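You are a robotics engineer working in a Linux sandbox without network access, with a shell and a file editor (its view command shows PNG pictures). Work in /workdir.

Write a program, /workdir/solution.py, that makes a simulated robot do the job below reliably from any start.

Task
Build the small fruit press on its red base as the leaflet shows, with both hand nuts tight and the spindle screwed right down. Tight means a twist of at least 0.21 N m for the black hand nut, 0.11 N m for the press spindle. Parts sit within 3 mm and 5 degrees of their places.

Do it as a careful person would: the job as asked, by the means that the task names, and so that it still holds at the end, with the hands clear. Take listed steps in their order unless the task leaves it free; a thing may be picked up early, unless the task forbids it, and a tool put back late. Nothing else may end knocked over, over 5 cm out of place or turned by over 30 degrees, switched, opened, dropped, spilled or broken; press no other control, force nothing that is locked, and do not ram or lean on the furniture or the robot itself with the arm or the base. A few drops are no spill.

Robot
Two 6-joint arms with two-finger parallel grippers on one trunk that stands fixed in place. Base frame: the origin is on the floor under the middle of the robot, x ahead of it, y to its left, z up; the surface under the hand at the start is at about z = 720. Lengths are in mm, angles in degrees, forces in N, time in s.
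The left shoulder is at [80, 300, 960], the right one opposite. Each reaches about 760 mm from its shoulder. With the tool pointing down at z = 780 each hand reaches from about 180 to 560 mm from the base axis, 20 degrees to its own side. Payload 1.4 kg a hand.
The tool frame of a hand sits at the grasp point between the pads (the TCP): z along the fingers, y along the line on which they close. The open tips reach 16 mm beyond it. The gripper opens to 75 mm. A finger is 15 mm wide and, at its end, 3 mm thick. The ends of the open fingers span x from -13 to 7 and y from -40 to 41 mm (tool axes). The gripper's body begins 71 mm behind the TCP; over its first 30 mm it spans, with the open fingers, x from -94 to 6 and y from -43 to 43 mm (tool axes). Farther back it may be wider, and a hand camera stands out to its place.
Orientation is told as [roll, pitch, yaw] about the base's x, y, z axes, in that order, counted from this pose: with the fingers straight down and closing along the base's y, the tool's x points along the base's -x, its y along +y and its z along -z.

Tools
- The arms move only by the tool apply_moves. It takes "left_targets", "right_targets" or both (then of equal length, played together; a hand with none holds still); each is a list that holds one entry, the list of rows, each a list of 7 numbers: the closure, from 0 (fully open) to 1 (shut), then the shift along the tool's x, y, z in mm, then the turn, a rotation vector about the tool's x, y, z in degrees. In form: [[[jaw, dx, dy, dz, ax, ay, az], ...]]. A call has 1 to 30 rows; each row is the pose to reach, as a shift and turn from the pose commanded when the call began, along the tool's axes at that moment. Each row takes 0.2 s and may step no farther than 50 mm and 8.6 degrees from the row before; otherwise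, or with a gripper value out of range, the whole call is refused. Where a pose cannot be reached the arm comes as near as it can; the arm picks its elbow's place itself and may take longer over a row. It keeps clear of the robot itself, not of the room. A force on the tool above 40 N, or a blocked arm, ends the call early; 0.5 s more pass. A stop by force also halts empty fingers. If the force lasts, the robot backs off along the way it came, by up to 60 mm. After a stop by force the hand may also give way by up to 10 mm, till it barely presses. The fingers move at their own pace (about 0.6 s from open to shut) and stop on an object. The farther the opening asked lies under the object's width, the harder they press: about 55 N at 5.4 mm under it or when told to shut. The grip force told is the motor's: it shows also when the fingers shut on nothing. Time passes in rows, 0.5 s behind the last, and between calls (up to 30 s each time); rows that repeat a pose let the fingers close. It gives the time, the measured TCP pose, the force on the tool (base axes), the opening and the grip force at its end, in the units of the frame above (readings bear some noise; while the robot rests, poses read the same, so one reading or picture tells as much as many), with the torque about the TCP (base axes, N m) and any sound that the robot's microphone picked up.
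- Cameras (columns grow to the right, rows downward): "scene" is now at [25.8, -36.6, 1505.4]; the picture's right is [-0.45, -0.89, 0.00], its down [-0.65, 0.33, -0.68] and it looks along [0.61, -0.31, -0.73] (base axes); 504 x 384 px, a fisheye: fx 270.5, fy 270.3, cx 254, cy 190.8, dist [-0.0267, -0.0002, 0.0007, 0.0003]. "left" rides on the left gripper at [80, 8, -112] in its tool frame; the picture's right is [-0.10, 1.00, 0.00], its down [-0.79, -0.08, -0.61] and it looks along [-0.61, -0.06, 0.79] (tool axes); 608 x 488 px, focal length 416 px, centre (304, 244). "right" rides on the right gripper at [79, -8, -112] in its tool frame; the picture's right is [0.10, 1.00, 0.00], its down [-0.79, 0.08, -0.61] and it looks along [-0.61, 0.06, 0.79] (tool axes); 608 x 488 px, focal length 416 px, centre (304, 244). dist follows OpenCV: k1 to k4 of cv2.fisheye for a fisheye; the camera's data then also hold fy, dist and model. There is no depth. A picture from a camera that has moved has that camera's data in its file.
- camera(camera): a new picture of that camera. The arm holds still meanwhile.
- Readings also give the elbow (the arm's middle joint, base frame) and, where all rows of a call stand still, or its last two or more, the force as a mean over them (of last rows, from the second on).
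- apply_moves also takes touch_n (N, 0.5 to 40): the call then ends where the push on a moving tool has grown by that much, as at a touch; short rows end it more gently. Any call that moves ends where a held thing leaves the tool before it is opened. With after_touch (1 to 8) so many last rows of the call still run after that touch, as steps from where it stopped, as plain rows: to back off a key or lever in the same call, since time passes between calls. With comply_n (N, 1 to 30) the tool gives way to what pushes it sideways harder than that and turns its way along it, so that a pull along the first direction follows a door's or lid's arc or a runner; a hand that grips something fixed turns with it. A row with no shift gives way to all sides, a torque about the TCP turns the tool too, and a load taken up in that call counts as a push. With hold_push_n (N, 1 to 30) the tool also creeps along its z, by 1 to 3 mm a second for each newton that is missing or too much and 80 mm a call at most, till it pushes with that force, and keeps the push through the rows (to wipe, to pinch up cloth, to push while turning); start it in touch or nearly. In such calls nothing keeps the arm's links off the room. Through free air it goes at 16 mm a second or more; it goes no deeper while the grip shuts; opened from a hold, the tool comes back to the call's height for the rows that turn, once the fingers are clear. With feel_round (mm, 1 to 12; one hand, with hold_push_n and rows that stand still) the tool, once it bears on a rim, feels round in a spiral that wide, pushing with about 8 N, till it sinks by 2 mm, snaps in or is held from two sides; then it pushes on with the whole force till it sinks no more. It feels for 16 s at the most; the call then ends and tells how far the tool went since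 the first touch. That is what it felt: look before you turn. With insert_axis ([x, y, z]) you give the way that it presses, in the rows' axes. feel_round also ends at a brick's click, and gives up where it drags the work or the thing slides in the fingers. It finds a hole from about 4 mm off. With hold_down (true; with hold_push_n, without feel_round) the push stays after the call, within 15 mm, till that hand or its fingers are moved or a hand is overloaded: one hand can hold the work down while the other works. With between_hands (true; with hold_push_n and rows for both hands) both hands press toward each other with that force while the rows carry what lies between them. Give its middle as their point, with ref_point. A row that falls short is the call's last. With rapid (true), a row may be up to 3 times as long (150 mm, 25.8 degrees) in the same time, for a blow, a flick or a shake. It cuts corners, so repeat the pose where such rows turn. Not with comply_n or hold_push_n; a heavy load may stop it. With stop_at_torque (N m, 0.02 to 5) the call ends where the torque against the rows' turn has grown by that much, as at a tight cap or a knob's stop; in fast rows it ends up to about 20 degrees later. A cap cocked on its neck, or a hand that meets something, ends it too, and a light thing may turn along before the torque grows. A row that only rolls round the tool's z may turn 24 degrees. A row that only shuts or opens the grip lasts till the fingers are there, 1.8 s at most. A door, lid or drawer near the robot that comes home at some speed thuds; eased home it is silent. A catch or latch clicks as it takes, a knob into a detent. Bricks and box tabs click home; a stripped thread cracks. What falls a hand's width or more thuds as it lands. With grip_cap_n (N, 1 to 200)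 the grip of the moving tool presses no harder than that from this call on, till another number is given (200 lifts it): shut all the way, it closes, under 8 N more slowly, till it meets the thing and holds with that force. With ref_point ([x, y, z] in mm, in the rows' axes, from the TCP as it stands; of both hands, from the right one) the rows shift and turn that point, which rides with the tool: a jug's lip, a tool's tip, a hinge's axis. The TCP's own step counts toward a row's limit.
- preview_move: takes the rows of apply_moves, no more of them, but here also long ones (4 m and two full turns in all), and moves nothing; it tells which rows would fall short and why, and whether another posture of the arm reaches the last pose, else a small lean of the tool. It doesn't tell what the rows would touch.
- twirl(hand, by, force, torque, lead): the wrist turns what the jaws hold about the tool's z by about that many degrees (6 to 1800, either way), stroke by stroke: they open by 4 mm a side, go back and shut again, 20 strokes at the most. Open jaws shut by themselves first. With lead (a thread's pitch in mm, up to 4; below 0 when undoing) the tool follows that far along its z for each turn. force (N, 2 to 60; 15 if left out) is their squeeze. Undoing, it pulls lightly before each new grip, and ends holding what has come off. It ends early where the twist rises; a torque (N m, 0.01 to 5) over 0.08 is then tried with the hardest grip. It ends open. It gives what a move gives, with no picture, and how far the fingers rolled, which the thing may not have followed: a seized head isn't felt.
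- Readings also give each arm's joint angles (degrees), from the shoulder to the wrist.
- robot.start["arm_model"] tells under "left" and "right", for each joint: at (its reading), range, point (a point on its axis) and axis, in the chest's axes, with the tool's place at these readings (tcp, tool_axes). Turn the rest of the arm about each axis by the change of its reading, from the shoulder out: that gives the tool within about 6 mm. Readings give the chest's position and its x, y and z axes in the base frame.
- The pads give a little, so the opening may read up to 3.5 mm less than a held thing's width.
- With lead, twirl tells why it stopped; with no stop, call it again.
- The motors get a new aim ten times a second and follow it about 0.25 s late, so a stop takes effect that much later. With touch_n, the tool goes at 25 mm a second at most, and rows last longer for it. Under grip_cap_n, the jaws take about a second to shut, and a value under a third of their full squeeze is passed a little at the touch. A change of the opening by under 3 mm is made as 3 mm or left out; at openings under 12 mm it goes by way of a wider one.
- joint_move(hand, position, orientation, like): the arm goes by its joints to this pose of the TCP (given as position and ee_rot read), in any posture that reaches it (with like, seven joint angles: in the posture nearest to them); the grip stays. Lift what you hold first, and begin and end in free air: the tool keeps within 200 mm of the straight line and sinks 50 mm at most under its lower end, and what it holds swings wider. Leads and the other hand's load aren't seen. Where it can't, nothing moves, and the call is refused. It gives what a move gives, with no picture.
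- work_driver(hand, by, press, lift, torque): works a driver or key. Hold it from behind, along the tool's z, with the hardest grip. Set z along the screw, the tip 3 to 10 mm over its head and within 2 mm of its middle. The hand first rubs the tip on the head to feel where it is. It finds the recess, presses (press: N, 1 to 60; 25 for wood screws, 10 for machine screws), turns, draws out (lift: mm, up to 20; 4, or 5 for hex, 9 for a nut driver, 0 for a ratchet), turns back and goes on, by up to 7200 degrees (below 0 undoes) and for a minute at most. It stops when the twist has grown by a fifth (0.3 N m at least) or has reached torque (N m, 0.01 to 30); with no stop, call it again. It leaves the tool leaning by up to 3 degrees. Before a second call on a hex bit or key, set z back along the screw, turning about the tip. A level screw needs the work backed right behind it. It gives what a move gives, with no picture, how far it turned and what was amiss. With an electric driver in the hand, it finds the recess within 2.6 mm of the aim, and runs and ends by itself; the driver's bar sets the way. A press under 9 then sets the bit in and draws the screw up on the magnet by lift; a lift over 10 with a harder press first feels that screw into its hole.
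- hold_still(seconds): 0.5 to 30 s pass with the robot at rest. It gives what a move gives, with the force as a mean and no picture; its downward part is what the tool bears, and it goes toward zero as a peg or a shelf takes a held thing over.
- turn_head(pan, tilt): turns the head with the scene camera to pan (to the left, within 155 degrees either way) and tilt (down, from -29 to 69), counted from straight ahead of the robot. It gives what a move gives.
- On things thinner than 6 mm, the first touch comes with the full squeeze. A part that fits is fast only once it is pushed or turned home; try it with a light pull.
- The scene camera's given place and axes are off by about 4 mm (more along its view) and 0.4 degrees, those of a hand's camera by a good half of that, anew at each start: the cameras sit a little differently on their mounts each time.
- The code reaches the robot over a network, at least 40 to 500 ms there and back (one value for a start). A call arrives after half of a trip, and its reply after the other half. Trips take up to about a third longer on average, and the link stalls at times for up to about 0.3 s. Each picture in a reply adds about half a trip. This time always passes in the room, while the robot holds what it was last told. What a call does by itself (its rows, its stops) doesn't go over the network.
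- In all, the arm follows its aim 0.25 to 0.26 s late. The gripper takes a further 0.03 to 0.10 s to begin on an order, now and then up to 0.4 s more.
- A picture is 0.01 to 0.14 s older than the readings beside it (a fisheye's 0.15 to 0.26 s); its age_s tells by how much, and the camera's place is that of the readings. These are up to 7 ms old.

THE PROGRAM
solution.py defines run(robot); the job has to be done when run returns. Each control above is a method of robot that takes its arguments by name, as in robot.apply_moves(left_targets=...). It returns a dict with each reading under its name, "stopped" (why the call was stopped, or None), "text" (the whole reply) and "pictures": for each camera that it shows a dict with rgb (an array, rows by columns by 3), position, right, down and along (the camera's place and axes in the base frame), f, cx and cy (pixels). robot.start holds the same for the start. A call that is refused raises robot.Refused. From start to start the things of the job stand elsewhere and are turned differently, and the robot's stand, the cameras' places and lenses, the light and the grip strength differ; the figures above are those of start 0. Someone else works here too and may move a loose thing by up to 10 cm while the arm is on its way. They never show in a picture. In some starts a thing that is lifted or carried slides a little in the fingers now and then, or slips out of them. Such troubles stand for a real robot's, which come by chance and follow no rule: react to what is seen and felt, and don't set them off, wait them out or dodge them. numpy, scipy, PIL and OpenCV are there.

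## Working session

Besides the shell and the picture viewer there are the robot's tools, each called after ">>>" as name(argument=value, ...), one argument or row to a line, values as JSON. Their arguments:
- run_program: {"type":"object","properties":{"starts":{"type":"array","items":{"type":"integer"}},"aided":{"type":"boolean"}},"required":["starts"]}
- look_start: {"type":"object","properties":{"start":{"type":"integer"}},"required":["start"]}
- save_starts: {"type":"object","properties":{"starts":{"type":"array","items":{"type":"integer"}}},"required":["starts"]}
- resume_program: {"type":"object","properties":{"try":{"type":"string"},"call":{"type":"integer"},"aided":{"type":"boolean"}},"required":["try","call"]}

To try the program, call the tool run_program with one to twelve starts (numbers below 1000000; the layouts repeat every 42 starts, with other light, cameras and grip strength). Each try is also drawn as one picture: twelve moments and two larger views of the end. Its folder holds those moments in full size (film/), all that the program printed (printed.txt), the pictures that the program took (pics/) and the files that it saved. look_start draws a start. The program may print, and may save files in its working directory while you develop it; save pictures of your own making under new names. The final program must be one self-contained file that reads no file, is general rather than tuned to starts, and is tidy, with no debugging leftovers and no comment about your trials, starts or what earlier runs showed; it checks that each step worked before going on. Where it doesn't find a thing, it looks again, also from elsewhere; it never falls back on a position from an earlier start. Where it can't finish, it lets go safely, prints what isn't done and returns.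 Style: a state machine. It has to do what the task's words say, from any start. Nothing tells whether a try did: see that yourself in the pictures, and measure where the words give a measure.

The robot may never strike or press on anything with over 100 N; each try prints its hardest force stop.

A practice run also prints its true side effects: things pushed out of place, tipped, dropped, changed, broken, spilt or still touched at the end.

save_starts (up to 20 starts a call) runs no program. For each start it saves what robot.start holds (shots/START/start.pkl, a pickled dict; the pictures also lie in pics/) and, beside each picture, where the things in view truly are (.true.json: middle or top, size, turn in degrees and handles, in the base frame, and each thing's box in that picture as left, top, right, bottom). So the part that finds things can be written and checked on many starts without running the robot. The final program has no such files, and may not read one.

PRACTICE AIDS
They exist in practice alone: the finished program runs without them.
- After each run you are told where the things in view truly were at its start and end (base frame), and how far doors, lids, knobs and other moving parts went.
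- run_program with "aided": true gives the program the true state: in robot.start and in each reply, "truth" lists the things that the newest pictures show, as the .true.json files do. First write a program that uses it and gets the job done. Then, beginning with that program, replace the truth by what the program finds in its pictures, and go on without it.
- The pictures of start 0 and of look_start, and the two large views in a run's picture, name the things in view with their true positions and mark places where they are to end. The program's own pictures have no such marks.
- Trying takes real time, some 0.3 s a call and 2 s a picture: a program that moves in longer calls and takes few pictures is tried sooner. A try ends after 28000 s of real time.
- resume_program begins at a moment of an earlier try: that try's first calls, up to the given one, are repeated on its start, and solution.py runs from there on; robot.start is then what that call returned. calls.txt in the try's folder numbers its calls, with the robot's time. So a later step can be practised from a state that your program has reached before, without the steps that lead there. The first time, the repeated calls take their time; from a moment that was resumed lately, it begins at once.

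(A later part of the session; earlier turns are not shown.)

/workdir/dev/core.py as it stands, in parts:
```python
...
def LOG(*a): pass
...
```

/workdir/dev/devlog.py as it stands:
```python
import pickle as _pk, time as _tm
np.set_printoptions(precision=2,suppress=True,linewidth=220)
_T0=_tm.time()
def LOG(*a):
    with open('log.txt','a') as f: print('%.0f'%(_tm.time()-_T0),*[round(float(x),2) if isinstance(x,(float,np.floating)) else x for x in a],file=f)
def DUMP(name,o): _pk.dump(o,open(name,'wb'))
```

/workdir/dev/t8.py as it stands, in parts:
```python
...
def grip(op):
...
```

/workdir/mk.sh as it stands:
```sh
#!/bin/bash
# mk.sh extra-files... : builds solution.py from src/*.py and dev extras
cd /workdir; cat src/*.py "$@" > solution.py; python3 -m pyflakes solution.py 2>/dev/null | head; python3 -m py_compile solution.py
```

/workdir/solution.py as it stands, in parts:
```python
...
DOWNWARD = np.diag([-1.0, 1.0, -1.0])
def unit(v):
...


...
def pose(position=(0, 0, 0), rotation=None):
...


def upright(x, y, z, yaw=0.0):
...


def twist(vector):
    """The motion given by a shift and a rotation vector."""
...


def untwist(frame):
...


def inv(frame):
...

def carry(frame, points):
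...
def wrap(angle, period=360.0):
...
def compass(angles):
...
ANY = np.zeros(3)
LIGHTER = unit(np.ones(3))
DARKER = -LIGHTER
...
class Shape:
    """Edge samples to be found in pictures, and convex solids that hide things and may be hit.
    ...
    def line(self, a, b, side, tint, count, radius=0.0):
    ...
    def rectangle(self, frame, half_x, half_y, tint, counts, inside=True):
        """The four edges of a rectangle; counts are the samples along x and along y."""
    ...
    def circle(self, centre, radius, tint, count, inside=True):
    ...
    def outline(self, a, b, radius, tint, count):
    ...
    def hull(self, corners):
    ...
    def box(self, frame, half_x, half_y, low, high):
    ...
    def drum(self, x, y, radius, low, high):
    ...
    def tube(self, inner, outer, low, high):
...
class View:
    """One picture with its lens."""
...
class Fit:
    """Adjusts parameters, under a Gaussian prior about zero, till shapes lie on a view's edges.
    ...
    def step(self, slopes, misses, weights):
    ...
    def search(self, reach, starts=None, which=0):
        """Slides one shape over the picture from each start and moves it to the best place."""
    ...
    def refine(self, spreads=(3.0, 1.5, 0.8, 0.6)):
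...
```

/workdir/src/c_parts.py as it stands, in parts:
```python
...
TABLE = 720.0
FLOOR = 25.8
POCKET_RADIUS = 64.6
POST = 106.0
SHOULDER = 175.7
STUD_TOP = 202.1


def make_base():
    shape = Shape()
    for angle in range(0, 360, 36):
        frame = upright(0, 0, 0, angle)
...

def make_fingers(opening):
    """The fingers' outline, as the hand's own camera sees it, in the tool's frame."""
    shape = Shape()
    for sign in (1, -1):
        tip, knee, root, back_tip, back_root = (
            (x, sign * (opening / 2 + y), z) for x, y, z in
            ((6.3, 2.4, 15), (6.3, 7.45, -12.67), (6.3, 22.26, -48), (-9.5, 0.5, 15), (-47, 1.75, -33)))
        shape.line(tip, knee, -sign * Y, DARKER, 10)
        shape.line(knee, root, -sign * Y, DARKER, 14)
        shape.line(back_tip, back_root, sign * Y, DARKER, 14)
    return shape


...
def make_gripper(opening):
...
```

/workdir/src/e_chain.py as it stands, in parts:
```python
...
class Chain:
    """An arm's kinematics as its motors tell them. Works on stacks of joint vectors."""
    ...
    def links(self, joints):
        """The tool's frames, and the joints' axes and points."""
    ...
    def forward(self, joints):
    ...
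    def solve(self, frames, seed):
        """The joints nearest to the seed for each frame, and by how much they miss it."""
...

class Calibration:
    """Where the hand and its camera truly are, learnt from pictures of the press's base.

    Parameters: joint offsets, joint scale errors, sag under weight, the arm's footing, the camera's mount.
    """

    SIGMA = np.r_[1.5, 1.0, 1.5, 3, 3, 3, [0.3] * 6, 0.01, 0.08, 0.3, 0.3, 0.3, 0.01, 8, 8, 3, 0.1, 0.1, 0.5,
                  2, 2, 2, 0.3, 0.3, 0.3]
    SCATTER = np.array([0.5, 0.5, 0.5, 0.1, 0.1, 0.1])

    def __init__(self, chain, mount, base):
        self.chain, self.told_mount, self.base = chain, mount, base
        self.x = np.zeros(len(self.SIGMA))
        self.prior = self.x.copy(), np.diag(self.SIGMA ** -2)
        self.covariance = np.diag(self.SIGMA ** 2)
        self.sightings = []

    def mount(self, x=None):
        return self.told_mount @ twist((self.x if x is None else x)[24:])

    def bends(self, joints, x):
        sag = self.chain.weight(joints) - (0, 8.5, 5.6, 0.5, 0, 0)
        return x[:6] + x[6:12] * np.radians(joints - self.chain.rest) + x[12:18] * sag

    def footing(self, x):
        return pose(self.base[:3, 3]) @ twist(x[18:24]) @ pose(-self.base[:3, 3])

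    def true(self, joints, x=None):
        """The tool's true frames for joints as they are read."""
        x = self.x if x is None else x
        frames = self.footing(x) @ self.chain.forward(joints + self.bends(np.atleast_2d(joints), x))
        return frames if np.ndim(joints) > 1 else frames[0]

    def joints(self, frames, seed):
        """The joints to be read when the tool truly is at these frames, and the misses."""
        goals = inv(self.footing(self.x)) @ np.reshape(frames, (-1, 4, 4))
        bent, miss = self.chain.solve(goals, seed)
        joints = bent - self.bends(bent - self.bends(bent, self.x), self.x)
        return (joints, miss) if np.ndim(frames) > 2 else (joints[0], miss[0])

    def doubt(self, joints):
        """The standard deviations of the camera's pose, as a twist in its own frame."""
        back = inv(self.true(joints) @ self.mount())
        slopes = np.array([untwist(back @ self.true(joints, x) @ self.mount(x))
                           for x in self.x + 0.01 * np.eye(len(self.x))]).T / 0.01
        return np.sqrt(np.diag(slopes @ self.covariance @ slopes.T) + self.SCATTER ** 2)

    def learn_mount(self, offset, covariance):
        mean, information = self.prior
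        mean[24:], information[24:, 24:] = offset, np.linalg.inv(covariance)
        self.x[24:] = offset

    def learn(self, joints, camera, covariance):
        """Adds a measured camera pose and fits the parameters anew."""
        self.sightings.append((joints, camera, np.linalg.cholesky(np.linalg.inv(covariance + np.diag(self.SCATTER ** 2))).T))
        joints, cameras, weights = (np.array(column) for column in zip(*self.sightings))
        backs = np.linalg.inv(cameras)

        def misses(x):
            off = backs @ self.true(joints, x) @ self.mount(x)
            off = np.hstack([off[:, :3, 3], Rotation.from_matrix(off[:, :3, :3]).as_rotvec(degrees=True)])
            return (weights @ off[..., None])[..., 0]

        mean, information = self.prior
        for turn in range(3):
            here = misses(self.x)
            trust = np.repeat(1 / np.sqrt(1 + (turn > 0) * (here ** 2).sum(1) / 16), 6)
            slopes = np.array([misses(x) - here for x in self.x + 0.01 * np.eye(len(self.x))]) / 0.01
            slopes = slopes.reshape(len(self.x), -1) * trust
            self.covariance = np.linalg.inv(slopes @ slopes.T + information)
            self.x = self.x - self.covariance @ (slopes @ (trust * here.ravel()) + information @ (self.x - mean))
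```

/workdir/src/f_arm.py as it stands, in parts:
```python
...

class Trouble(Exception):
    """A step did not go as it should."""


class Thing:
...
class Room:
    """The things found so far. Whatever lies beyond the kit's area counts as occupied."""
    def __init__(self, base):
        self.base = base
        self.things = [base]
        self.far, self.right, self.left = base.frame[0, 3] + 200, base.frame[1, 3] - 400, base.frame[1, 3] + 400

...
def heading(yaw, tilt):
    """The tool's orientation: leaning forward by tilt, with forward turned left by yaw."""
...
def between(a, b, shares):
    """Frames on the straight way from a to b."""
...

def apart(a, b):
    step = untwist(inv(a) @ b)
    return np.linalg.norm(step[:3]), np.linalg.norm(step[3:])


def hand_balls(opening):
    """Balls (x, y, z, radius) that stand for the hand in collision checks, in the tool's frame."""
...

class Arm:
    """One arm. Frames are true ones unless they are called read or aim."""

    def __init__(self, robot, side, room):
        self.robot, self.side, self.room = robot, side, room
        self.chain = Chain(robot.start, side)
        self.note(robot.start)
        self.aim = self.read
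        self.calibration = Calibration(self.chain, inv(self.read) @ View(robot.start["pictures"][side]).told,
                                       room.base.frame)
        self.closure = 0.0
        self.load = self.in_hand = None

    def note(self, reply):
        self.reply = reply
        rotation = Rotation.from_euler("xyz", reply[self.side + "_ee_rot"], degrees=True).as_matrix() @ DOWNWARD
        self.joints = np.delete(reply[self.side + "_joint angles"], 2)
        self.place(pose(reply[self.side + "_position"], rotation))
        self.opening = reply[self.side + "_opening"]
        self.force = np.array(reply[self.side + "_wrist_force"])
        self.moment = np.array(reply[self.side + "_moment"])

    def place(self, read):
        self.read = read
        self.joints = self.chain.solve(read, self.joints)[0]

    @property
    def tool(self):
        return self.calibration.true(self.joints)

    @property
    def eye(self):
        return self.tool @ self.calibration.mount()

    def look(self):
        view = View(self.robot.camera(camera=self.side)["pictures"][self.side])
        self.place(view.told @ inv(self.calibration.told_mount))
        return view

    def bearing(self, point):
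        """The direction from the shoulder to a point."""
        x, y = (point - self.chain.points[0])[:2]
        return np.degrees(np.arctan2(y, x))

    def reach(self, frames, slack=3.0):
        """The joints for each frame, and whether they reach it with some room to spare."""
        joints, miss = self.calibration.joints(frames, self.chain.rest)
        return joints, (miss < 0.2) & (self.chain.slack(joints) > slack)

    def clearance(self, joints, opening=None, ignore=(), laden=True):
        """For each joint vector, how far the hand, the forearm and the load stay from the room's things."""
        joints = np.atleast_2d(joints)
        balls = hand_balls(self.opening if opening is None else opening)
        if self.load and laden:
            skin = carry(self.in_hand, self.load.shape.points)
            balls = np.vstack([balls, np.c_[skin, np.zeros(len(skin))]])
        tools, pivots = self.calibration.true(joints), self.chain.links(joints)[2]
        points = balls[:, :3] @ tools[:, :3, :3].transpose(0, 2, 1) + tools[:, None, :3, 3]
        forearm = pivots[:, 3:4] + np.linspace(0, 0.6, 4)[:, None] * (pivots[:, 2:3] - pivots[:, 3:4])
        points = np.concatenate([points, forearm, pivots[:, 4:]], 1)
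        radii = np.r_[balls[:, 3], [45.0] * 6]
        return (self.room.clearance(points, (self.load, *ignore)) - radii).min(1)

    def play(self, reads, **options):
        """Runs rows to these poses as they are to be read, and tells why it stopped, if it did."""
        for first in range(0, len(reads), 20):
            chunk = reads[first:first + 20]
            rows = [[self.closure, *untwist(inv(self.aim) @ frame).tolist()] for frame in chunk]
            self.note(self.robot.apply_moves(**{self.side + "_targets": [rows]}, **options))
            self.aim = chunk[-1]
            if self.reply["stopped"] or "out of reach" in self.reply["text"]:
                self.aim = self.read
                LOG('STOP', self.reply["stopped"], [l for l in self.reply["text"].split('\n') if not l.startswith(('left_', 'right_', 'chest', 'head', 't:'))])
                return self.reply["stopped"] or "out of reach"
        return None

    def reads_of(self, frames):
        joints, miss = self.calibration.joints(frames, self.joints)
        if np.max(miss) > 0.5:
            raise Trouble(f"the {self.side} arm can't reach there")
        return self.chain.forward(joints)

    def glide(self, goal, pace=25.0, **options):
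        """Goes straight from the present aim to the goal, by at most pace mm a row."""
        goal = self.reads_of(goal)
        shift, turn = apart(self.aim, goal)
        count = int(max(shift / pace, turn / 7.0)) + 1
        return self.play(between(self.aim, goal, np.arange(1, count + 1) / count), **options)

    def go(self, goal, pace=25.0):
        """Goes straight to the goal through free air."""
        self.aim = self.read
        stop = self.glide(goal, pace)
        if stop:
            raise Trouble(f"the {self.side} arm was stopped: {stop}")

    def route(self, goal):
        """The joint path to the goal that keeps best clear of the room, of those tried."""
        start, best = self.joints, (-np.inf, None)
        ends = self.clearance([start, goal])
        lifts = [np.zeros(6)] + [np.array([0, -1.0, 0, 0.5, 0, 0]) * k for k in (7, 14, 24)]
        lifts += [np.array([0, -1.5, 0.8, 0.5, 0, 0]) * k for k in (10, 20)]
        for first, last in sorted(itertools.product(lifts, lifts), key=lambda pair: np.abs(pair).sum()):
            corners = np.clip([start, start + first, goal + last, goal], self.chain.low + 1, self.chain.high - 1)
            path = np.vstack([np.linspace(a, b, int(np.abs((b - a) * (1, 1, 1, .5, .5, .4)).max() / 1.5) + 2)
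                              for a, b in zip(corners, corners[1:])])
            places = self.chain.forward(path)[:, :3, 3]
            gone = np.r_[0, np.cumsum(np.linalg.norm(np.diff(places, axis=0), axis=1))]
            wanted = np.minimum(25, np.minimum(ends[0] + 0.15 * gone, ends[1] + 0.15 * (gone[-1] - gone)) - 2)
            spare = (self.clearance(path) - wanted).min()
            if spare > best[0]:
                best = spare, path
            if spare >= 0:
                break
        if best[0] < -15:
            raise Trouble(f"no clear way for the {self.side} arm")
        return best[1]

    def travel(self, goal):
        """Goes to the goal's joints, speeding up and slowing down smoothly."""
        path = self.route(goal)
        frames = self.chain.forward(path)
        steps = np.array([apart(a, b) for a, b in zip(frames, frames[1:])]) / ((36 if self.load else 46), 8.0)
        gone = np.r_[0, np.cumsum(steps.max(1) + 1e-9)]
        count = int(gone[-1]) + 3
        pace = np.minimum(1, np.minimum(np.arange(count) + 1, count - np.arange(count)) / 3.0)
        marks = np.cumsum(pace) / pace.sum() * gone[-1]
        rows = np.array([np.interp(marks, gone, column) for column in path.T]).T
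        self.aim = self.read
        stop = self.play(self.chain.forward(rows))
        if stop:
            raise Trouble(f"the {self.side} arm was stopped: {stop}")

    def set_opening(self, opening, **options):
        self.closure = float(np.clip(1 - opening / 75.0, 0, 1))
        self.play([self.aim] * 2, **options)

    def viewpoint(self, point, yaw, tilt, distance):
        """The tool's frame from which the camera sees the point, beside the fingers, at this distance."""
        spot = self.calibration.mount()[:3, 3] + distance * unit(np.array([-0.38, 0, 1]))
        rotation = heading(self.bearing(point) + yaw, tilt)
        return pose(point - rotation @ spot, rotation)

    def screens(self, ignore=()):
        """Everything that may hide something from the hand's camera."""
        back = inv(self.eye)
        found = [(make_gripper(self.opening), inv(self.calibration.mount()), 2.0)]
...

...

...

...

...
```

View /workdir/dev/m.png

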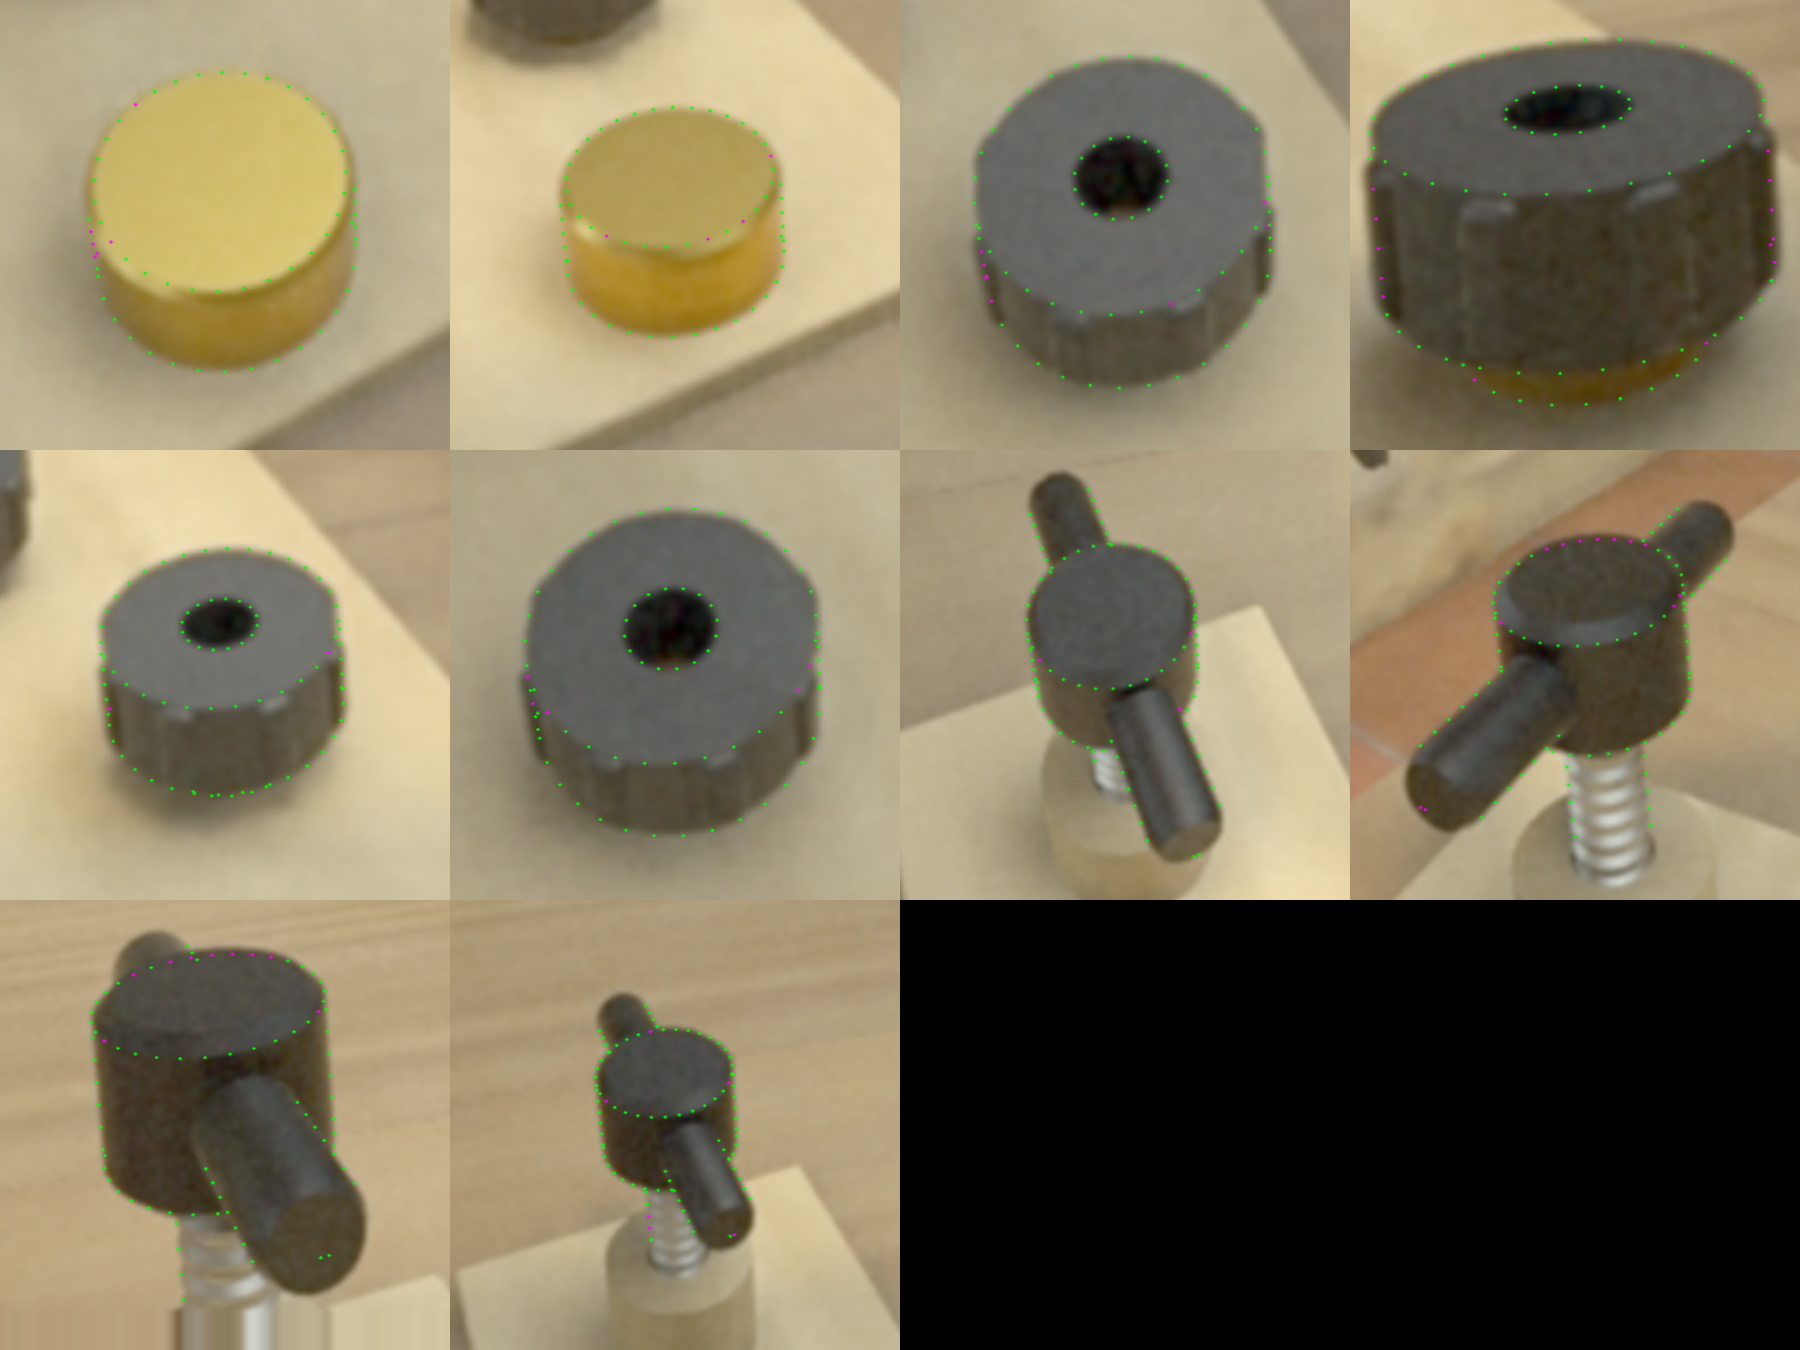

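```bash
cd /workdir
python3 - <<'EOF'
s=open('/workdir/src/c_parts.py').read()
i=s.index('def make_fingers')
new='''def make_stave():
    shape = Shape()
    for a, b in itertools.product((1, -1), repeat=2):
        shape.line((a * 5.9, b * 15.45, 1.5), (a * 5.9, b * 15.45, 94.6), ANY, ANY, 20)
        shape.line((a * 5.9, b * 15.45, 94.6), (a * 3.1, b * 15.45, 100), ANY, ANY, 2)
    for a in (1, -1):
        for x, z in ((5.9, 94.6), (3.1, 100), (5.9, 1.5)):
            shape.line((a * x, -15.45, z), (a * x, 15.45, z), ANY, ANY, 7)
        shape.line((-3.1, a * 15.45, 100), (3.1, a * 15.45, 100), ANY, ANY, 2)
    shape.hull([(a * x, b * 15.45, z) for a in (1, -1) for b in (1, -1) for x, z in ((5.9, 0), (5.9, 94.6), (3.1, 100))])
    return shape


def make_rack():
    shape = Shape()
    ends = [-105] + [SLOT_STEP * slot + side * 6.5 for slot in range(-2, 3) for side in (-1, 1)] + [105]
    for low, high in zip(ends[::2], ends[1::2]):
        block = pose(((low + high) / 2, 0, 26))
        shape.rectangle(block, (high - low) / 2, 21, LIGHTER, (4, 6))
        shape.box(block, (high - low) / 2, 21, -18, 0)
    shape.box(np.eye(4), 105, 22, 0, 8)
    return shape


def make_hoop():
    shape = Shape()
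    shape.circle((0, 0, 20), 76.5, DARKER, 60)
    shape.circle((0, 0, 0), 76.5, ANY, 60)
    shape.circle((0, 0, 20), 60.8, ANY, 60, inside=False)
    shape.circle((0, 0, 0), 74, ANY, 60, inside=False)
    shape.tube(60.8, 76.5, 15, 20)
    shape.tube(73.8, 76.5, 0, 20)
    return shape


def make_plunger():
    shape = Shape()
    for radius, z, count in ((52, 2.5, 40), (52, 15.6, 40), (50, 17.7, 40), (13.9, 17.7, 16), (13.9, STEM_TOP, 20),
                             (6.2, STEM_TOP, 12), (4.8, 139, 12)):
        shape.circle((0, 0, z), radius, ANY, count)
    shape.outline((0, 0, 18), (0, 0, STEM_TOP), 13.9, ANY, 24)
    shape.outline((0, 0, STEM_TOP), (0, 0, 137.5), 6.2, ANY, 3)
    shape.drum(0, 0, 52, 0, 15.6)
    shape.drum(0, 0, 13.9, 15.6, STEM_TOP)
    shape.drum(0, 0, 6.2, STEM_TOP, 137.5)
    return shape


def make_cap():
    shape = Shape()
    shape.circle((0, 0, 0), 15, ANY, 32)
    shape.circle((0, 0, 14), 14.1, ANY, 32)
    shape.outline((0, 0, 0), (0, 0, 13), 15, ANY, 5)
    shape.drum(0, 0, 15, 0, 13.2)
    return shape


def make_bar():
    shape = Shape()
    shape.rectangle(pose((0, 0, BAR_HEIGHT)), 122, 17, ANY, (40, 8))
    shape.rectangle(np.eye(4), 122, 17, ANY, (40, 8))
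    for x, radius in ((POST, 5.4), (-POST, 5.4), (0, 6.4)):
        shape.circle((x, 0, BAR_HEIGHT), radius, DARKER, 16)
    shape.box(np.eye(4), 122, 17, 0, BAR_HEIGHT)
    return shape


def make_nut():
    shape = Shape()
    shape.circle((0, 0, 6), 16, ANY, 32)
    shape.circle((0, 0, 20), 15.9, ANY, 32)
    shape.circle((0, 0, 20), 5.1, ANY, 16)
    shape.outline((0, 0, 6), (0, 0, 20), 16, DARKER, 5)
    shape.drum(0, 0, 16, 6, 20)
    shape.drum(0, 0, 11, 0, 6)
    return shape


def make_spindle():
    shape = Shape()
    shape.circle((0, 0, 54), 13.8, ANY, 28)
    shape.circle((0, 0, 72), 13.8, ANY, 28)
    shape.outline((0, 0, 54), (0, 0, 72), 13.8, DARKER, 6)
    shape.outline((0, 0, 2), (0, 0, 54), 5.9, ANY, 14)
    for sign in (1, -1):
        shape.outline((sign * 14, 0, HANDLE), (sign * 34.5, 0, HANDLE), 5.9, DARKER, 8)
    shape.drum(0, 0, 13.8, 54, 72)
    shape.drum(0, 0, 5.9, 0, 54)
    shape.hull([(x, 5.9 * y, HANDLE + 5.9 * z) for y, z, _ in compass(np.arange(0, 360, 30)) for x in (-36, 36)])
    return shape


def make_holder():
    shape = Shape()
    shape.drum(0, 0, 16, 0, 25)
    return shape


'''
s=s[:i]+new+s[i:]
s=s.replace("STUD_TOP = 202.1\n","STUD_TOP = 202.1\nSLOT_STEP = 43.0\nSTEM_TOP = 129.3\nBAR_HEIGHT = 18.0\nHANDLE = 63.0\n")
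open('/workdir/src/c_parts.py','w').write(s)

s=open('/workdir/src/e_chain.py').read()
i=s.index('class Calibration')
s=s[:i]+'''class Calibration:
    """Where the hand and its camera truly are, learnt from pictures of the press's base.

    Parameters: joint offsets, joint scale errors, sag under weight, the arm's footing, the hand's seat.
    """

    SIGMA = np.r_[1.5, 1.5, 1.5, 3, 3, 3, [0.3] * 6, 0.01, 0.08, 0.2, 0.3, 0.2, 0.01, 8, 8, 5, 0.8, 0.8, 0.5,
                  1, 1, 1, 0.2, 0.2, 0.2]
    SCATTER = np.array([0.4, 0.4, 0.4, 0.07, 0.07, 0.07])

    def __init__(self, chain, mount):
        self.chain, self.mount = chain, mount
        self.x = np.zeros(len(self.SIGMA))
        self.covariance = np.diag(self.SIGMA ** 2)
        self.sightings = []

    def bends(self, joints, x):
        sag = self.chain.weight(joints) - (0, 8.5, 5.6, 0.5, 0, 0)
        return x[:6] + x[6:12] * np.radians(joints - self.chain.rest) + x[12:18] * sag

    def footing(self, x):
        return pose(self.chain.points[0]) @ twist(x[18:24]) @ pose(-self.chain.points[0])

    def true(self, joints, x=None):
        """The tool's true frames for joints as they are read."""
        x = self.x if x is None else x
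        frames = self.footing(x) @ self.chain.forward(joints + self.bends(np.atleast_2d(joints), x)) @ twist(x[24:])
        return frames if np.ndim(joints) > 1 else frames[0]

    def joints(self, frames, seed):
        """The joints to be read when the tool truly is at these frames, and the misses."""
        goals = inv(self.footing(self.x)) @ np.reshape(frames, (-1, 4, 4)) @ inv(twist(self.x[24:]))
        bent, miss = self.chain.solve(goals, seed)
        joints = bent - self.bends(bent - self.bends(bent, self.x), self.x)
        return (joints, miss) if np.ndim(frames) > 2 else (joints[0], miss[0])

    def misses(self, joints, cameras, x):
        off = np.linalg.inv(cameras) @ self.true(joints, x) @ self.mount
        return np.hstack([off[:, :3, 3], Rotation.from_matrix(off[:, :3, :3]).as_rotvec(degrees=True)])

    def doubt(self, joints):
        """For each joint vector, the standard deviations of the camera's pose, as a twist in its own frame."""
        joints = np.atleast_2d(joints)
        cameras = self.true(joints) @ self.mount
        slopes = np.stack([self.misses(joints, cameras, x) for x in self.x + 0.01 * np.eye(len(self.x))], 2) / 0.01
        return np.sqrt((slopes @ self.covariance * slopes).sum(2) + self.SCATTER ** 2)

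    def learn(self, joints, camera, covariance):
        """Adds a measured camera pose and fits the parameters anew."""
        weight = np.linalg.cholesky(np.linalg.inv(covariance + np.diag(self.SCATTER ** 2))).T
        self.sightings.append((joints, camera, weight))
        joints, cameras, weights = (np.array(column) for column in zip(*self.sightings))

        def weighed(x):
            return (weights @ self.misses(joints, cameras, x)[..., None])[..., 0]

        for turn in range(3):
            here = weighed(self.x)
            trust = np.repeat(1 / np.sqrt(1 + (turn > 0) * (here ** 2).sum(1) / 16), 6)
            slopes = np.array([weighed(x) - here for x in self.x + 0.01 * np.eye(len(self.x))]) / 0.01
            slopes = slopes.reshape(len(self.x), -1) * trust
            self.covariance = np.linalg.inv(slopes @ slopes.T + np.diag(self.SIGMA ** -2))
            self.x = self.x - self.covariance @ (slopes @ (trust * here.ravel()) + self.x / self.SIGMA ** 2)


class Friction:
    """How far each joint's command must lead the joint: a droop, and a drag in the way it moves."""

    def __init__(self):
        self.state = np.c_[np.zeros(6), (0.28, 0.3, 0.15, 0.2, 0.3, 0.2)]
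        self.covariance = np.tile(np.diag([0.3, 0.1]) ** 2, (6, 1, 1))

    def bounded(self, lead):
        droop, drag = self.state.T
        return np.clip(lead, droop - drag, droop + drag)

    def lead(self, lead, step):
        """The lead that a step of the joints calls for, given the lead before it."""
        droop, drag = self.state.T
        return lead + (droop + drag * np.sign(step) - lead) * np.minimum(np.abs(step) / 0.12, 1)

    def learn(self, lead, step):
        """Takes in the lead seen after a move through free air that ended with this step."""
        self.covariance += np.diag([0.07, 0.015]) ** 2
        for joint in np.flatnonzero(np.abs(step) > 0.3):
            slope = np.array([1, np.sign(step[joint])])
            spread = self.covariance[joint] @ slope
            gain = spread / (slope @ spread + 0.13 ** 2)
            self.state[joint] += gain * np.clip(lead[joint] - slope @ self.state[joint], -0.8, 0.8)
            self.covariance[joint] -= np.outer(gain, spread)
        self.state[:, 1] = np.clip(self.state[:, 1], 0.05, 0.8)


'''
open('/workdir/src/e_chain.py','w').write(s)

s=open('/workdir/src/f_arm.py').read()
i=s.index('class Arm:')
s=s[:i]+'''class Arm:
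    """One arm. Its joints are the motors' readings; its frames are true ones."""

    def __init__(self, robot, side, room):
        self.robot, self.side, self.room = robot, side, room
        self.chain = Chain(robot.start, side)
        self.joints, self.slop = self.chain.rest, 0.0
        self.note(robot.start)
        self.told_mount = inv(self.chain.forward(self.joints)) @ View(robot.start["pictures"][side]).told
        self.calibration = Calibration(self.chain, self.told_mount)
        self.friction = Friction()
        self.wanted = self.command = self.joints
        self.bias = np.eye(4)
        self.closure = 0.0
        self.load = self.in_hand = None

    def note(self, reply):
        rotation = Rotation.from_euler("xyz", reply[self.side + "_ee_rot"], degrees=True).as_matrix() @ DOWNWARD
        self.locate(pose(reply[self.side + "_position"], rotation), np.delete(reply[self.side + "_joint angles"], 2))
        self.opening = reply[self.side + "_opening"]
        self.force = np.array(reply[self.side + "_wrist_force"])
        self.moment = np.array(reply[self.side + "_moment"])

    def locate(self, read, seed):
        """Takes in a read pose. The first joint's link trails its motor within the gear's play."""
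        joints = self.chain.solve(read, seed)[0]
        self.slop = np.clip(joints[0] - self.joints[0], -GEAR_PLAY, GEAR_PLAY)
        joints[0] -= self.slop
        self.joints = joints

    def frame_at(self, joints):
        return self.bias @ self.calibration.true(joints)

    @property
    def tool(self):
        return self.frame_at(self.joints)

    @property
    def eye(self):
        return self.tool @ self.calibration.mount

    def look(self):
        view = View(self.robot.camera(camera=self.side)["pictures"][self.side])
        self.locate(view.told @ inv(self.told_mount), self.joints)
        return view

    def bearing(self, point):
        """The direction from the shoulder to a point."""
        x, y = (point - self.chain.points[0])[:2]
        return np.degrees(np.arctan2(y, x))

    def reach(self, frames):
        """The joints for each frame, and the degrees they have to spare (negative if out of reach)."""
        joints, miss = self.calibration.joints(frames, self.chain.rest)
        return joints, np.where(miss < 0.2, self.chain.slack(joints), -99.0)

    def clearance(self, joints, opening=None, ignore=(), laden=True):
        """For each joint vector, how far the hand, the forearm and the load stay from the room's things."""
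        joints = np.atleast_2d(joints)
        balls = hand_balls(self.opening if opening is None else opening)
        if self.load and laden:
            skin = carry(self.in_hand, self.load.shape.points)
            balls = np.vstack([balls, np.c_[skin, np.abs(self.load.shape.radii)]])
        tools, pivots = self.calibration.true(joints), self.chain.links(joints)[2]
        points = balls[:, :3] @ tools[:, :3, :3].transpose(0, 2, 1) + tools[:, None, :3, 3]
        forearm = pivots[:, 3:4] + np.linspace(0, 0.6, 4)[:, None] * (pivots[:, 2:3] - pivots[:, 3:4])
        points = np.concatenate([points, forearm, pivots[:, 4:]], 1)
        radii = np.r_[balls[:, 3], [45.0] * 6]
        return (self.room.clearance(points, (self.load, *ignore)) - radii).min(1)

    def send(self, commands, **options):
        """Runs one row for each joint command. Raises Trouble if the arm is stopped."""
        for first in range(0, len(commands), 20):
            chunk = np.array(commands[first:first + 20])
            back = inv(self.chain.forward(self.command))
            rows = [[self.closure, *untwist(back @ frame).tolist()] for frame in self.chain.forward(chunk)]
            reply = self.robot.apply_moves(**{self.side + "_targets": [rows]}, **options)
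            self.note(reply)
            self.command = chunk[-1]
            if reply["stopped"] or "out of reach" in reply["text"]:
                self.wanted, self.command = self.joints, self.joints + self.friction.state[:, 0]
                LOG('STOP', reply["stopped"], [l for l in reply["text"].split('\\n') if 'reach' in l])
                raise Trouble(f"the {self.side} arm was stopped: {reply['stopped'] or 'out of reach'}")

    def follow(self, path, free=True, **options):
        """Leads the joints along a path: in free air from where they are, else from where they should be."""
        last = self.joints if free else self.wanted
        lead, commands, run = self.friction.bounded(self.command - last), [], np.zeros(6)
        for joints in path:
            lead = self.friction.lead(lead, joints - last)
            run = np.where(run * (joints - last) < 0, 0, run) + joints - last
            commands.append(joints + lead)
            last = joints
        self.wanted = last
        self.send(commands, **options)
        if free:
            self.friction.learn(self.command - self.joints, run)

    def path_through(self, frames):
        path, miss = self.calibration.joints(inv(self.bias) @ np.asarray(frames), self.joints)
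        if miss.max() > 0.5:
            raise Trouble(f"the {self.side} arm can't reach there")
        return path

    def go(self, goal, pace=22.0, free=True):
        """Goes straight to the goal, by at most pace mm a row."""
        start = self.tool if free else self.frame_at(self.wanted)
        shift, turn = apart(start, goal)
        count = int(max(shift / pace, turn / 6.0)) + 1
        self.follow(self.path_through(between(start, goal, eased(count))), free)

    def settle(self, goal, within=0.6):
        """Goes to the goal through free air and corrects what is left over."""
        for _ in range(4):
            self.go(goal)
            if np.abs((self.tool - goal)[:3, 3] * (1, 1, 0.6)).max() < within:
                break

    def route(self, goal):
        """The joint path to the goal that keeps best clear of the room, of those tried."""
        start, best = self.joints, (-np.inf, None)
        ends = self.clearance([start, goal])
        lifts = [np.zeros(6)] + [np.array([0, -1.0, 0, 0.5, 0, 0]) * k for k in (7, 14, 24)]
        lifts += [np.array([0, -1.5, 0.8, 0.5, 0, 0]) * k for k in (10, 20)]
        for first, last in sorted(itertools.product(lifts, lifts), key=lambda pair: np.abs(pair).sum()):
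            corners = np.clip([start, start + first, goal + last, goal], self.chain.low + 2, self.chain.high - 2)
            path = np.vstack([np.linspace(a, b, int(np.abs((b - a) * (1, 1, 1, .5, .5, .4)).max() / 1.5) + 2)
                              for a, b in zip(corners, corners[1:])])
            places = self.chain.forward(path)[:, :3, 3]
            gone = np.r_[0, np.cumsum(np.linalg.norm(np.diff(places, axis=0), axis=1))]
            wanted = np.minimum(25, np.minimum(ends[0] + 0.15 * gone, ends[1] + 0.15 * (gone[-1] - gone)) - 2)
            spare = (self.clearance(path) - wanted).min()
            if spare > best[0]:
                best = spare, path
            if spare >= 0:
                break
        if best[0] < 0:
            LOG('route', best[0], ends)
        if best[0] < -12:
            raise Trouble(f"no clear way for the {self.side} arm")
        return best[1]

    def travel(self, goal):
        """Goes to the goal frame by a clear way."""
        joints, slack = self.reach(goal)
        if slack < 0:
            raise Trouble(f"the {self.side} arm can't reach there")
        path = self.route(joints)
        frames = self.chain.forward(path)
        steps = np.array([apart(a, b) for a, b in zip(frames, frames[1:])]) / ((32 if self.load else 38), 7.0)
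        gone = np.r_[0, np.cumsum(steps.max(1) + 1e-9)]
        marks = eased(int(gone[-1]) + 1) * gone[-1]
        self.bias = np.eye(4)
        self.follow(np.array([np.interp(marks, gone, column) for column in path.T]).T)

    def set_opening(self, opening, **options):
        """Moves the fingers, with the arm at ease where it is."""
        self.closure = float(np.clip(1 - opening / 75.0, 0, 1))
        self.follow([self.joints] * 3, **options)

    def viewpoint(self, point, yaw, tilt, distance):
        """The tool's frame from which the camera sees the point, beside the fingers, at this distance."""
        spot = self.calibration.mount[:3, 3] + distance * unit(np.array([-0.38, 0, 1]))
        rotation = heading(self.bearing(point) + yaw, tilt)
        return pose(point - rotation @ spot, rotation)

    def screens(self, ignore=()):
        """Everything that may hide something from the hand's camera."""
        back, hand = inv(self.eye), inv(self.calibration.mount)
        found = [(make_gripper(self.opening), hand, 1.5)]
        return found + [(thing.shape, hand @ self.in_hand if thing is self.load else back @ thing.frame, 1.5)
                        for thing in self.room.things if thing not in ignore]

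    def park(self):
        outward = np.sign(self.chain.points[0, 1])
        self.travel(pose((240, outward * 480, TABLE + 310), heading(outward * 45, 10)))

    def find_mount(self, view):
        """Where the camera sits on the hand, from the fingers' outline, and the share of it that was seen."""
        mount = self.told_mount
        fit = Fit(view, [make_fingers(self.opening)], lambda x: [inv(mount @ twist(x))], [2, 2, 3, 0.2, 0.2, 0.2])
        fit.search(20)
        fit.refine((4, 2, 1, 0.6))
        LOG('mount', fit.x, fit.share)
        return fit.x, fit.share[0]

    def sight_base(self, view):
        """Measures the camera's pose from the base in the view. An empty hand learns from it for good."""
        base, eye = self.room.base, self.eye
        doubt = self.calibration.doubt(self.joints)[0]
        fit = Fit(view, [base.shape], lambda x: [inv(eye @ twist(x)) @ base.frame], 3 * doubt, self.screens([base]))
        if doubt[3:].max() > 0.4:
            fit.search(70, [(0, 0, 0, 0, 0, roll) for roll in doubt[5] * np.linspace(-2, 2, 5)])
            fit.refine((5, 3))
        fit.refine()
        LOG('  base', self.side, fit.x, fit.found, fit.share)
        if fit.found[0] < 60 or fit.share[0] < 0.65:
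            return False
        if not self.load:
            self.calibration.learn(self.joints, eye @ twist(fit.x), 4 * fit.covariance)
        self.bias = eye @ twist(fit.x) @ inv(self.calibration.true(self.joints) @ self.calibration.mount)
        return True

    def calibrate(self):
        """Looks at the base from the places of which the calibration knows least."""
        centre = self.room.base.frame[:3, 3] + 60 * Z
        frames = np.array([self.viewpoint(centre, yaw, tilt, distance) for yaw in range(-80, 81, 20)
                           for tilt in (5, 15, 25, 35, 45) for distance in (300, 360, 420)])
        joints, slack = self.reach(frames)
        merit = np.where((slack > 8) & (self.clearance(joints) > 35), 0.0, -np.inf)
        choice, mounts, seen = (merit - np.abs(joints - self.chain.rest).sum(1)).argmax(), [], 0
        for _ in range(14):
            self.travel(frames[choice])
            view = self.look()
            if not mounts:
                offset, share = self.find_mount(view)
                if share > 0.8:
                    mounts.append(offset)
                    self.calibration.mount = self.told_mount @ twist(offset)
            seen += bool(mounts) and self.sight_base(view)
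            if seen == 8:
                return
            merit[choice] = -np.inf
            choice = (merit + np.linalg.norm(self.calibration.doubt(joints) / Calibration.SCATTER, axis=1)).argmax()
        raise Trouble(f"the {self.side} hand's camera did not find the base")


'''
s=s.replace('''def apart(a, b):''','''def eased(count):
    """Shares of a way that takes count rows at full pace, with a gentle start and end."""
    pace = np.r_[0.5, np.ones(count - 1), 0.4, 0.1] if count > 1 else np.ones(1)
    return np.cumsum(pace) / pace.sum()


def apart(a, b):''')
s=s.replace('''class Trouble(Exception):''','''GEAR_PLAY = 0.1


class Trouble(Exception):''')
s=s.replace('''        self.things = [base]
''','''        body = Shape()
        body.box(np.eye(4), 122, 400, TABLE, 930)
        for y in (300, -300):
            body.drum(65, y, 65, 930, 1000)
        self.things = [base, Thing("robot", body, np.eye(4))]
''')
open('/workdir/src/f_arm.py','w').write(s)
EOF
cat > src/g_plan.py <<'EOF'
# ---------------------------------------------------------------- ways to hold the parts

HALVES = (0, 180)
ROUND = tuple(range(0, 360, 12))
FINGERTIP = np.array([1.0, 0, 15.5])


class Grip:
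    """The fingertips go to a point of the part and close along the part's y, turned by yaw."""

    def __init__(self, point, yaw, tilt, width, play):
        rotation = heading(yaw, tilt)
        self.frame = pose(np.asarray(point, float) - rotation @ FINGERTIP, rotation)
        self.tilt, self.width, self.play = tilt, width, play


class Kind:
    """A sort of part: its shape, the turns that leave it the same, its grips, and how far it is lifted out."""

    def __init__(self, shape, turns, holds, lift, tilts=range(0, 50, 5)):
        self.shape, self.turns, self.lift = shape, turns, lift
        self.grips = [Grip(point, yaw, tilt, width, play) for point, yaw, width, play in holds for tilt in tilts]


KINDS = {
    "stave": Kind(make_stave(), HALVES, [((0, 0, 80), 0, 31, 4), ((0, 0, 77), 90, 12, 6)], 35),
    "hoop": Kind(make_hoop(), ROUND, [((0, 68.4, 7), yaw, 16, 6) for yaw in HALVES], 30),
    "plunger": Kind(make_plunger(), ROUND, [((0, 0, 106), 0, 28, 10)], 30),
    "cap": Kind(make_cap(), ROUND, [((0, 0, 4), 0, 30, 10)], 25),
    "crossbar": Kind(make_bar(), HALVES, [((0, 0, 5), 0, 34, 10)], 30),
    "nut": Kind(make_nut(), ROUND, [((0, 0, 6), 0, 32, 10)], 25),
    "spindle": Kind(make_spindle(), HALVES, [((0, 0, 53), 0, 28, 10)], 40),
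}


def rate_holds(arm, frames, grips, rises, ignore):
    """How well the arm can hold the part at each frame with each grip, there and raised by each rise."""
    merits = np.full((len(frames), len(grips)), -np.inf)
    tools = np.array([[frame @ grip.frame for grip in grips] for frame in frames])
    facing = wrap(np.degrees(np.arctan2(-tools[..., 0, 1], tools[..., 1, 1])) * -1 - arm.bearing(frames[0][:3, 3]))
    rows, columns = np.nonzero(np.abs(facing) < 112)
    joints, slack = arm.reach(tools[rows, columns])
    for rise in rises:
        slack = np.minimum(slack, arm.reach(pose(rise * Z) @ tools[rows, columns])[1])
    for width, play in {(grip.width, grip.play) for grip in grips}:
        some = np.flatnonzero((slack > 3) & np.array([grips[column].width == width for column in columns]))
        if len(some):
            room = arm.clearance(joints[some], width + play, ignore, laden=False)
            tilts = np.array([grips[column].tilt for column in columns[some]])
            merits[rows[some], columns[some]] = (np.minimum(room, 8) + 3 * np.minimum(room - 1, 0) - 0.06 * tilts
                                                 + 0.4 * np.minimum(slack[some], 14)
                                                 - 0.015 * np.abs(facing[rows[some], columns[some]]))
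    return merits


def spun(frame, turns):
    return [frame @ upright(0, 0, 0, turn) for turn in turns]


EOF
sed -i 's/np.arctan2(-tools\[..., 0, 1\], tools\[..., 1, 1\])) \* -1 -/np.arctan2(-tools[..., 0, 1], tools[..., 1, 1])) -/' src/g_plan.py
cat > dev/u6.py <<'EOF'
from core import *
import json,time
class R: start=pickle.load(open('../shots/0/start.pkl','rb'))
W=upright(478,-59,720); room=Room(Thing('base',make_base(),W)); room.far=720; room.right=-480
arms={s:Arm(R,s,room) for s in ('left','right')}
K=KINDS['stave']; seats=[W@upright(0,0,FLOOR,36*k)@pose((POCKET_RADIUS,0,0)) for k in range(10)]
def show(m): return ' '.join('%4.0f'%v if np.isfinite(v) else '   .' for v in m)
print('tilts                '+show([g.tilt for g in K.grips]))
for nb in (0,1):
  for k in range(10):
    room.things=room.things[:2]+([Thing('stave',K.shape,seats[j]) for j in range(10) if j!=k] if nb else [])
    for s,a in arms.items():
        m=rate_holds(a,spun(seats[k],HALVES),K.grips,[40],()).max(0)
        if np.isfinite(m).any(): print('nb',nb,'pocket %4d %5s'%(wrap(36*k),s),show(m))
room.things=room.things[:2]
for s,y in (('left',120),('right',-238)):
    for x in (325,425,500,560,630): print('rack %5s %4d     '%(s,x),show(rate_holds(arms[s],spun(upright(x,y,728),HALVES),K.grips,[35],()).max(0)))
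EOF
cd dev && time python3 u6.py
```

```text
tilts                   0    5   10   15   20   25   30   35   40   45    0    5   10   15   20   25   30   35   40   45
nb 0 pocket    0  left    .    .    .    .    .    .    .    .   11   10    .    .    .    .    .    .    .    .    .    .
nb 0 pocket    0 right    .    .    .    .   12   12   11   11   11   11    .    .    .    .    .    .   10   11   10   10
nb 0 pocket   36  left    .    .    .    .    .    .    .    .    .    .    .    .    .    .    .    4  -23   -5  -35  -61
nb 0 pocket   36 right    .    .    .    .   12   12   12   11   11   11    .    .    .    .    .    .    .    .    .    .
nb 0 pocket   72  left    .    .    .    .    .    .    .  -73  -68  -61    .    .    .  -24  -51  -70  -49  -71  -56  -68
nb 0 pocket   72 right    .    .    .    .  -11   -4   11   11   10    9    .    .    .    .  -54  -71  -50  -71  -56  -69
nb 0 pocket  108  left    .    .   10   -8  -40  -71  -65  -70  -67  -61    .    .  -58  -34  -24  -16    7   10   10   10
nb 0 pocket  108 right   10    8  -49  -24  -12   -5   10   10    9    8    .    .  -56  -34  -23  -16    8   11   11   11
nb 0 pocket  144  left    .    .   13   13   12   12   12   11   11   11   10    9    3    9    7    4  -25   -8  -38  -65
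nb 0 pocket  144 right   12   12   12   12   11   11   11   10   10   10  -64  -29    6   12   12   12   12   11   11   11
nb 0 pocket -180  left    .    .   10   12   12   11   11   11   11   10    .    .   10   12   12   11   11   11   11   10
nb 0 pocket -180 right   13   13   12   12   12   12   11   11   11   10   13   12   12   12   12   11   11   11   10   10
nb 0 pocket -144  left    .    .    .    .    .    .    .    .    .    .    .    .    .    .   12   12   12   11   11   11
nb 0 pocket -144 right   13   13   13   13   12   12   12   11   11   11   12   10    5   11   11   11   11   10   10   10
nb 0 pocket -108  left    .    .    .    .    .    .    .    .    .    .    .    .    .    .    .    .    8   11   11   10
nb 0 pocket -108 right   13   13   10   -8  -40  -71  -66  -70  -67  -61  -50  -65  -57  -34  -23  -16    8   11   11   10
nb 0 pocket  -72  left    .    .    .    .    .    .    .    9   10    9    .    .    .    .    .    .    .    .    .    .
nb 0 pocket  -72 right   12   12    9   -9  -14   -8    6  -72  -69  -64    .   11    7  -20  -50  -70  -49  -70  -56  -68
nb 0 pocket  -36  left    .    .    .    .    .    .    .   11   11   11    .    .    .    .    .    .    .    .    .    .
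nb 0 pocket  -36 right    .    .    .   10   12   11   11   11   10   10    .    .    .    8  -18    6  -23   -5  -35  -61
nb 1 pocket    0  left    .    .    .    .    .    .    .    .    4    3    .    .    .    .    .    .    .    .    .    .
nb 1 pocket    0 right    .    .    .    .    4    5    5    4    4    4    .    .    .    .    .    .    7    5    3   -2
nb 1 pocket   36  left    .    .    .    .    .    .    .    .    .    .    .    .    .    .    .    4  -23   -5  -35  -61
nb 1 pocket   36 right    .    .    .    .    3    5    5    5    4    4    .    .    .    .    .    .    .    .    .    .
nb 1 pocket   72  left    .    .    .    .    .    .    .  -73  -68  -61    .    .    .  -24  -51  -70  -49  -71  -56  -68
nb 1 pocket   72 right    .    .    .    .  -11   -4    4    4    4    3    .    .    .    .  -54  -71  -50  -71  -56  -69
nb 1 pocket  108  left    .    .    6   -8  -40  -71  -65  -70  -67  -61    .    .  -58  -34  -24  -16    7    5    3   -2
nb 1 pocket  108 right    4    1  -49  -24  -12   -5    4    4    3    3    .    .  -56  -34  -23  -16    8    6    3   -1
nb 1 pocket  144  left    .    .    6    7    6    6    5    5    5    5   -0    4    3    6    6    4  -25   -8  -38  -65
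nb 1 pocket  144 right    6    5    5    6    5    5    4    4    4    4  -64  -29    6    9   10    9    8    6    3   -1
nb 1 pocket -180  left    .    .    3    6    6    5    5    4    5    5    .    .    6    9   10    9    7    5    3   -2
nb 1 pocket -180 right    7    6    6    6    6    5    5    4    5    5    2    6    7    9   10    9    7    5    3   -2
nb 1 pocket -144  left    .    .    .    .    .    .    .    .    .    .    .    .    .    .   11   10    8    6    4   -1
nb 1 pocket -144 right    7    6    6    7    6    6    5    5    5    5    2    5    5    8    9    8    7    5    2   -2
nb 1 pocket -108  left    .    .    .    .    .    .    .    .    .    .    .    .    .    .    .    .    8    6    3   -1
nb 1 pocket -108 right    6    5    6   -8  -40  -71  -66  -70  -67  -61  -50  -65  -57  -34  -23  -16    8    5    3   -2
nb 1 pocket  -72  left    .    .    .    .    .    .    .    2    4    4    .    .    .    .    .    .    .    .    .    .
nb 1 pocket  -72 right    5    4    5   -9  -14   -8   -0  -72  -69  -64    .    6    7  -20  -50  -70  -49  -70  -56  -68
nb 1 pocket  -36  left    .    .    .    .    .    .    .    5    4    4    .    .    .    .    .    .    .    .    .    .
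nb 1 pocket  -36 right    .    .    .   -0    3    4    4    4    3    3    .    .    .    8  -18    6  -23   -5  -35  -61
rack  left  325        13   13   12   12   12   12   11   11    9    7   13   12   12   12   12   11   11   11   10   10
rack  left  425        13   13   13   12   12   12   11   11   11   11  -12  -18   -1    8   11   11   11   11   10   10
rack  left  500         .   13   13   12   12   12   11   11   11   11  -56  -60  -39   -4   11   11   11   10   10   10
rack  left  560         .    .    .   11   12   12   12   11   11   11    .    .    .    .    .   10   11   10   10   10
rack  left  630         .    .    .    .    .    .   10   11   11   11    .    .    .    .    .    .    .    .    .    .
rack right  325        13   13   13   13   12   10    8    .    .    .   12   12   12   12   11   11   11   10   10   10
rack right  425        13   13   13   13   12   12   12   11   11    9   12   12   12   11   11   11   11   10   10   10
rack right  500        13   13   13   13   12   12   12   11   11   11   -3    0    1    1   11   11   11   10   10   10
rack right  560         .    .   13   13   12   12   12   11   11   11   11   10   10   10   10   10   10   10    9    8
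rack right  630         .    .    .    .    .   12   12   11   11   11    .    .    .    .    .    .    .    .    .    .
real	0m2.158s
user	0m2.294s
sys	0m0.048s
```

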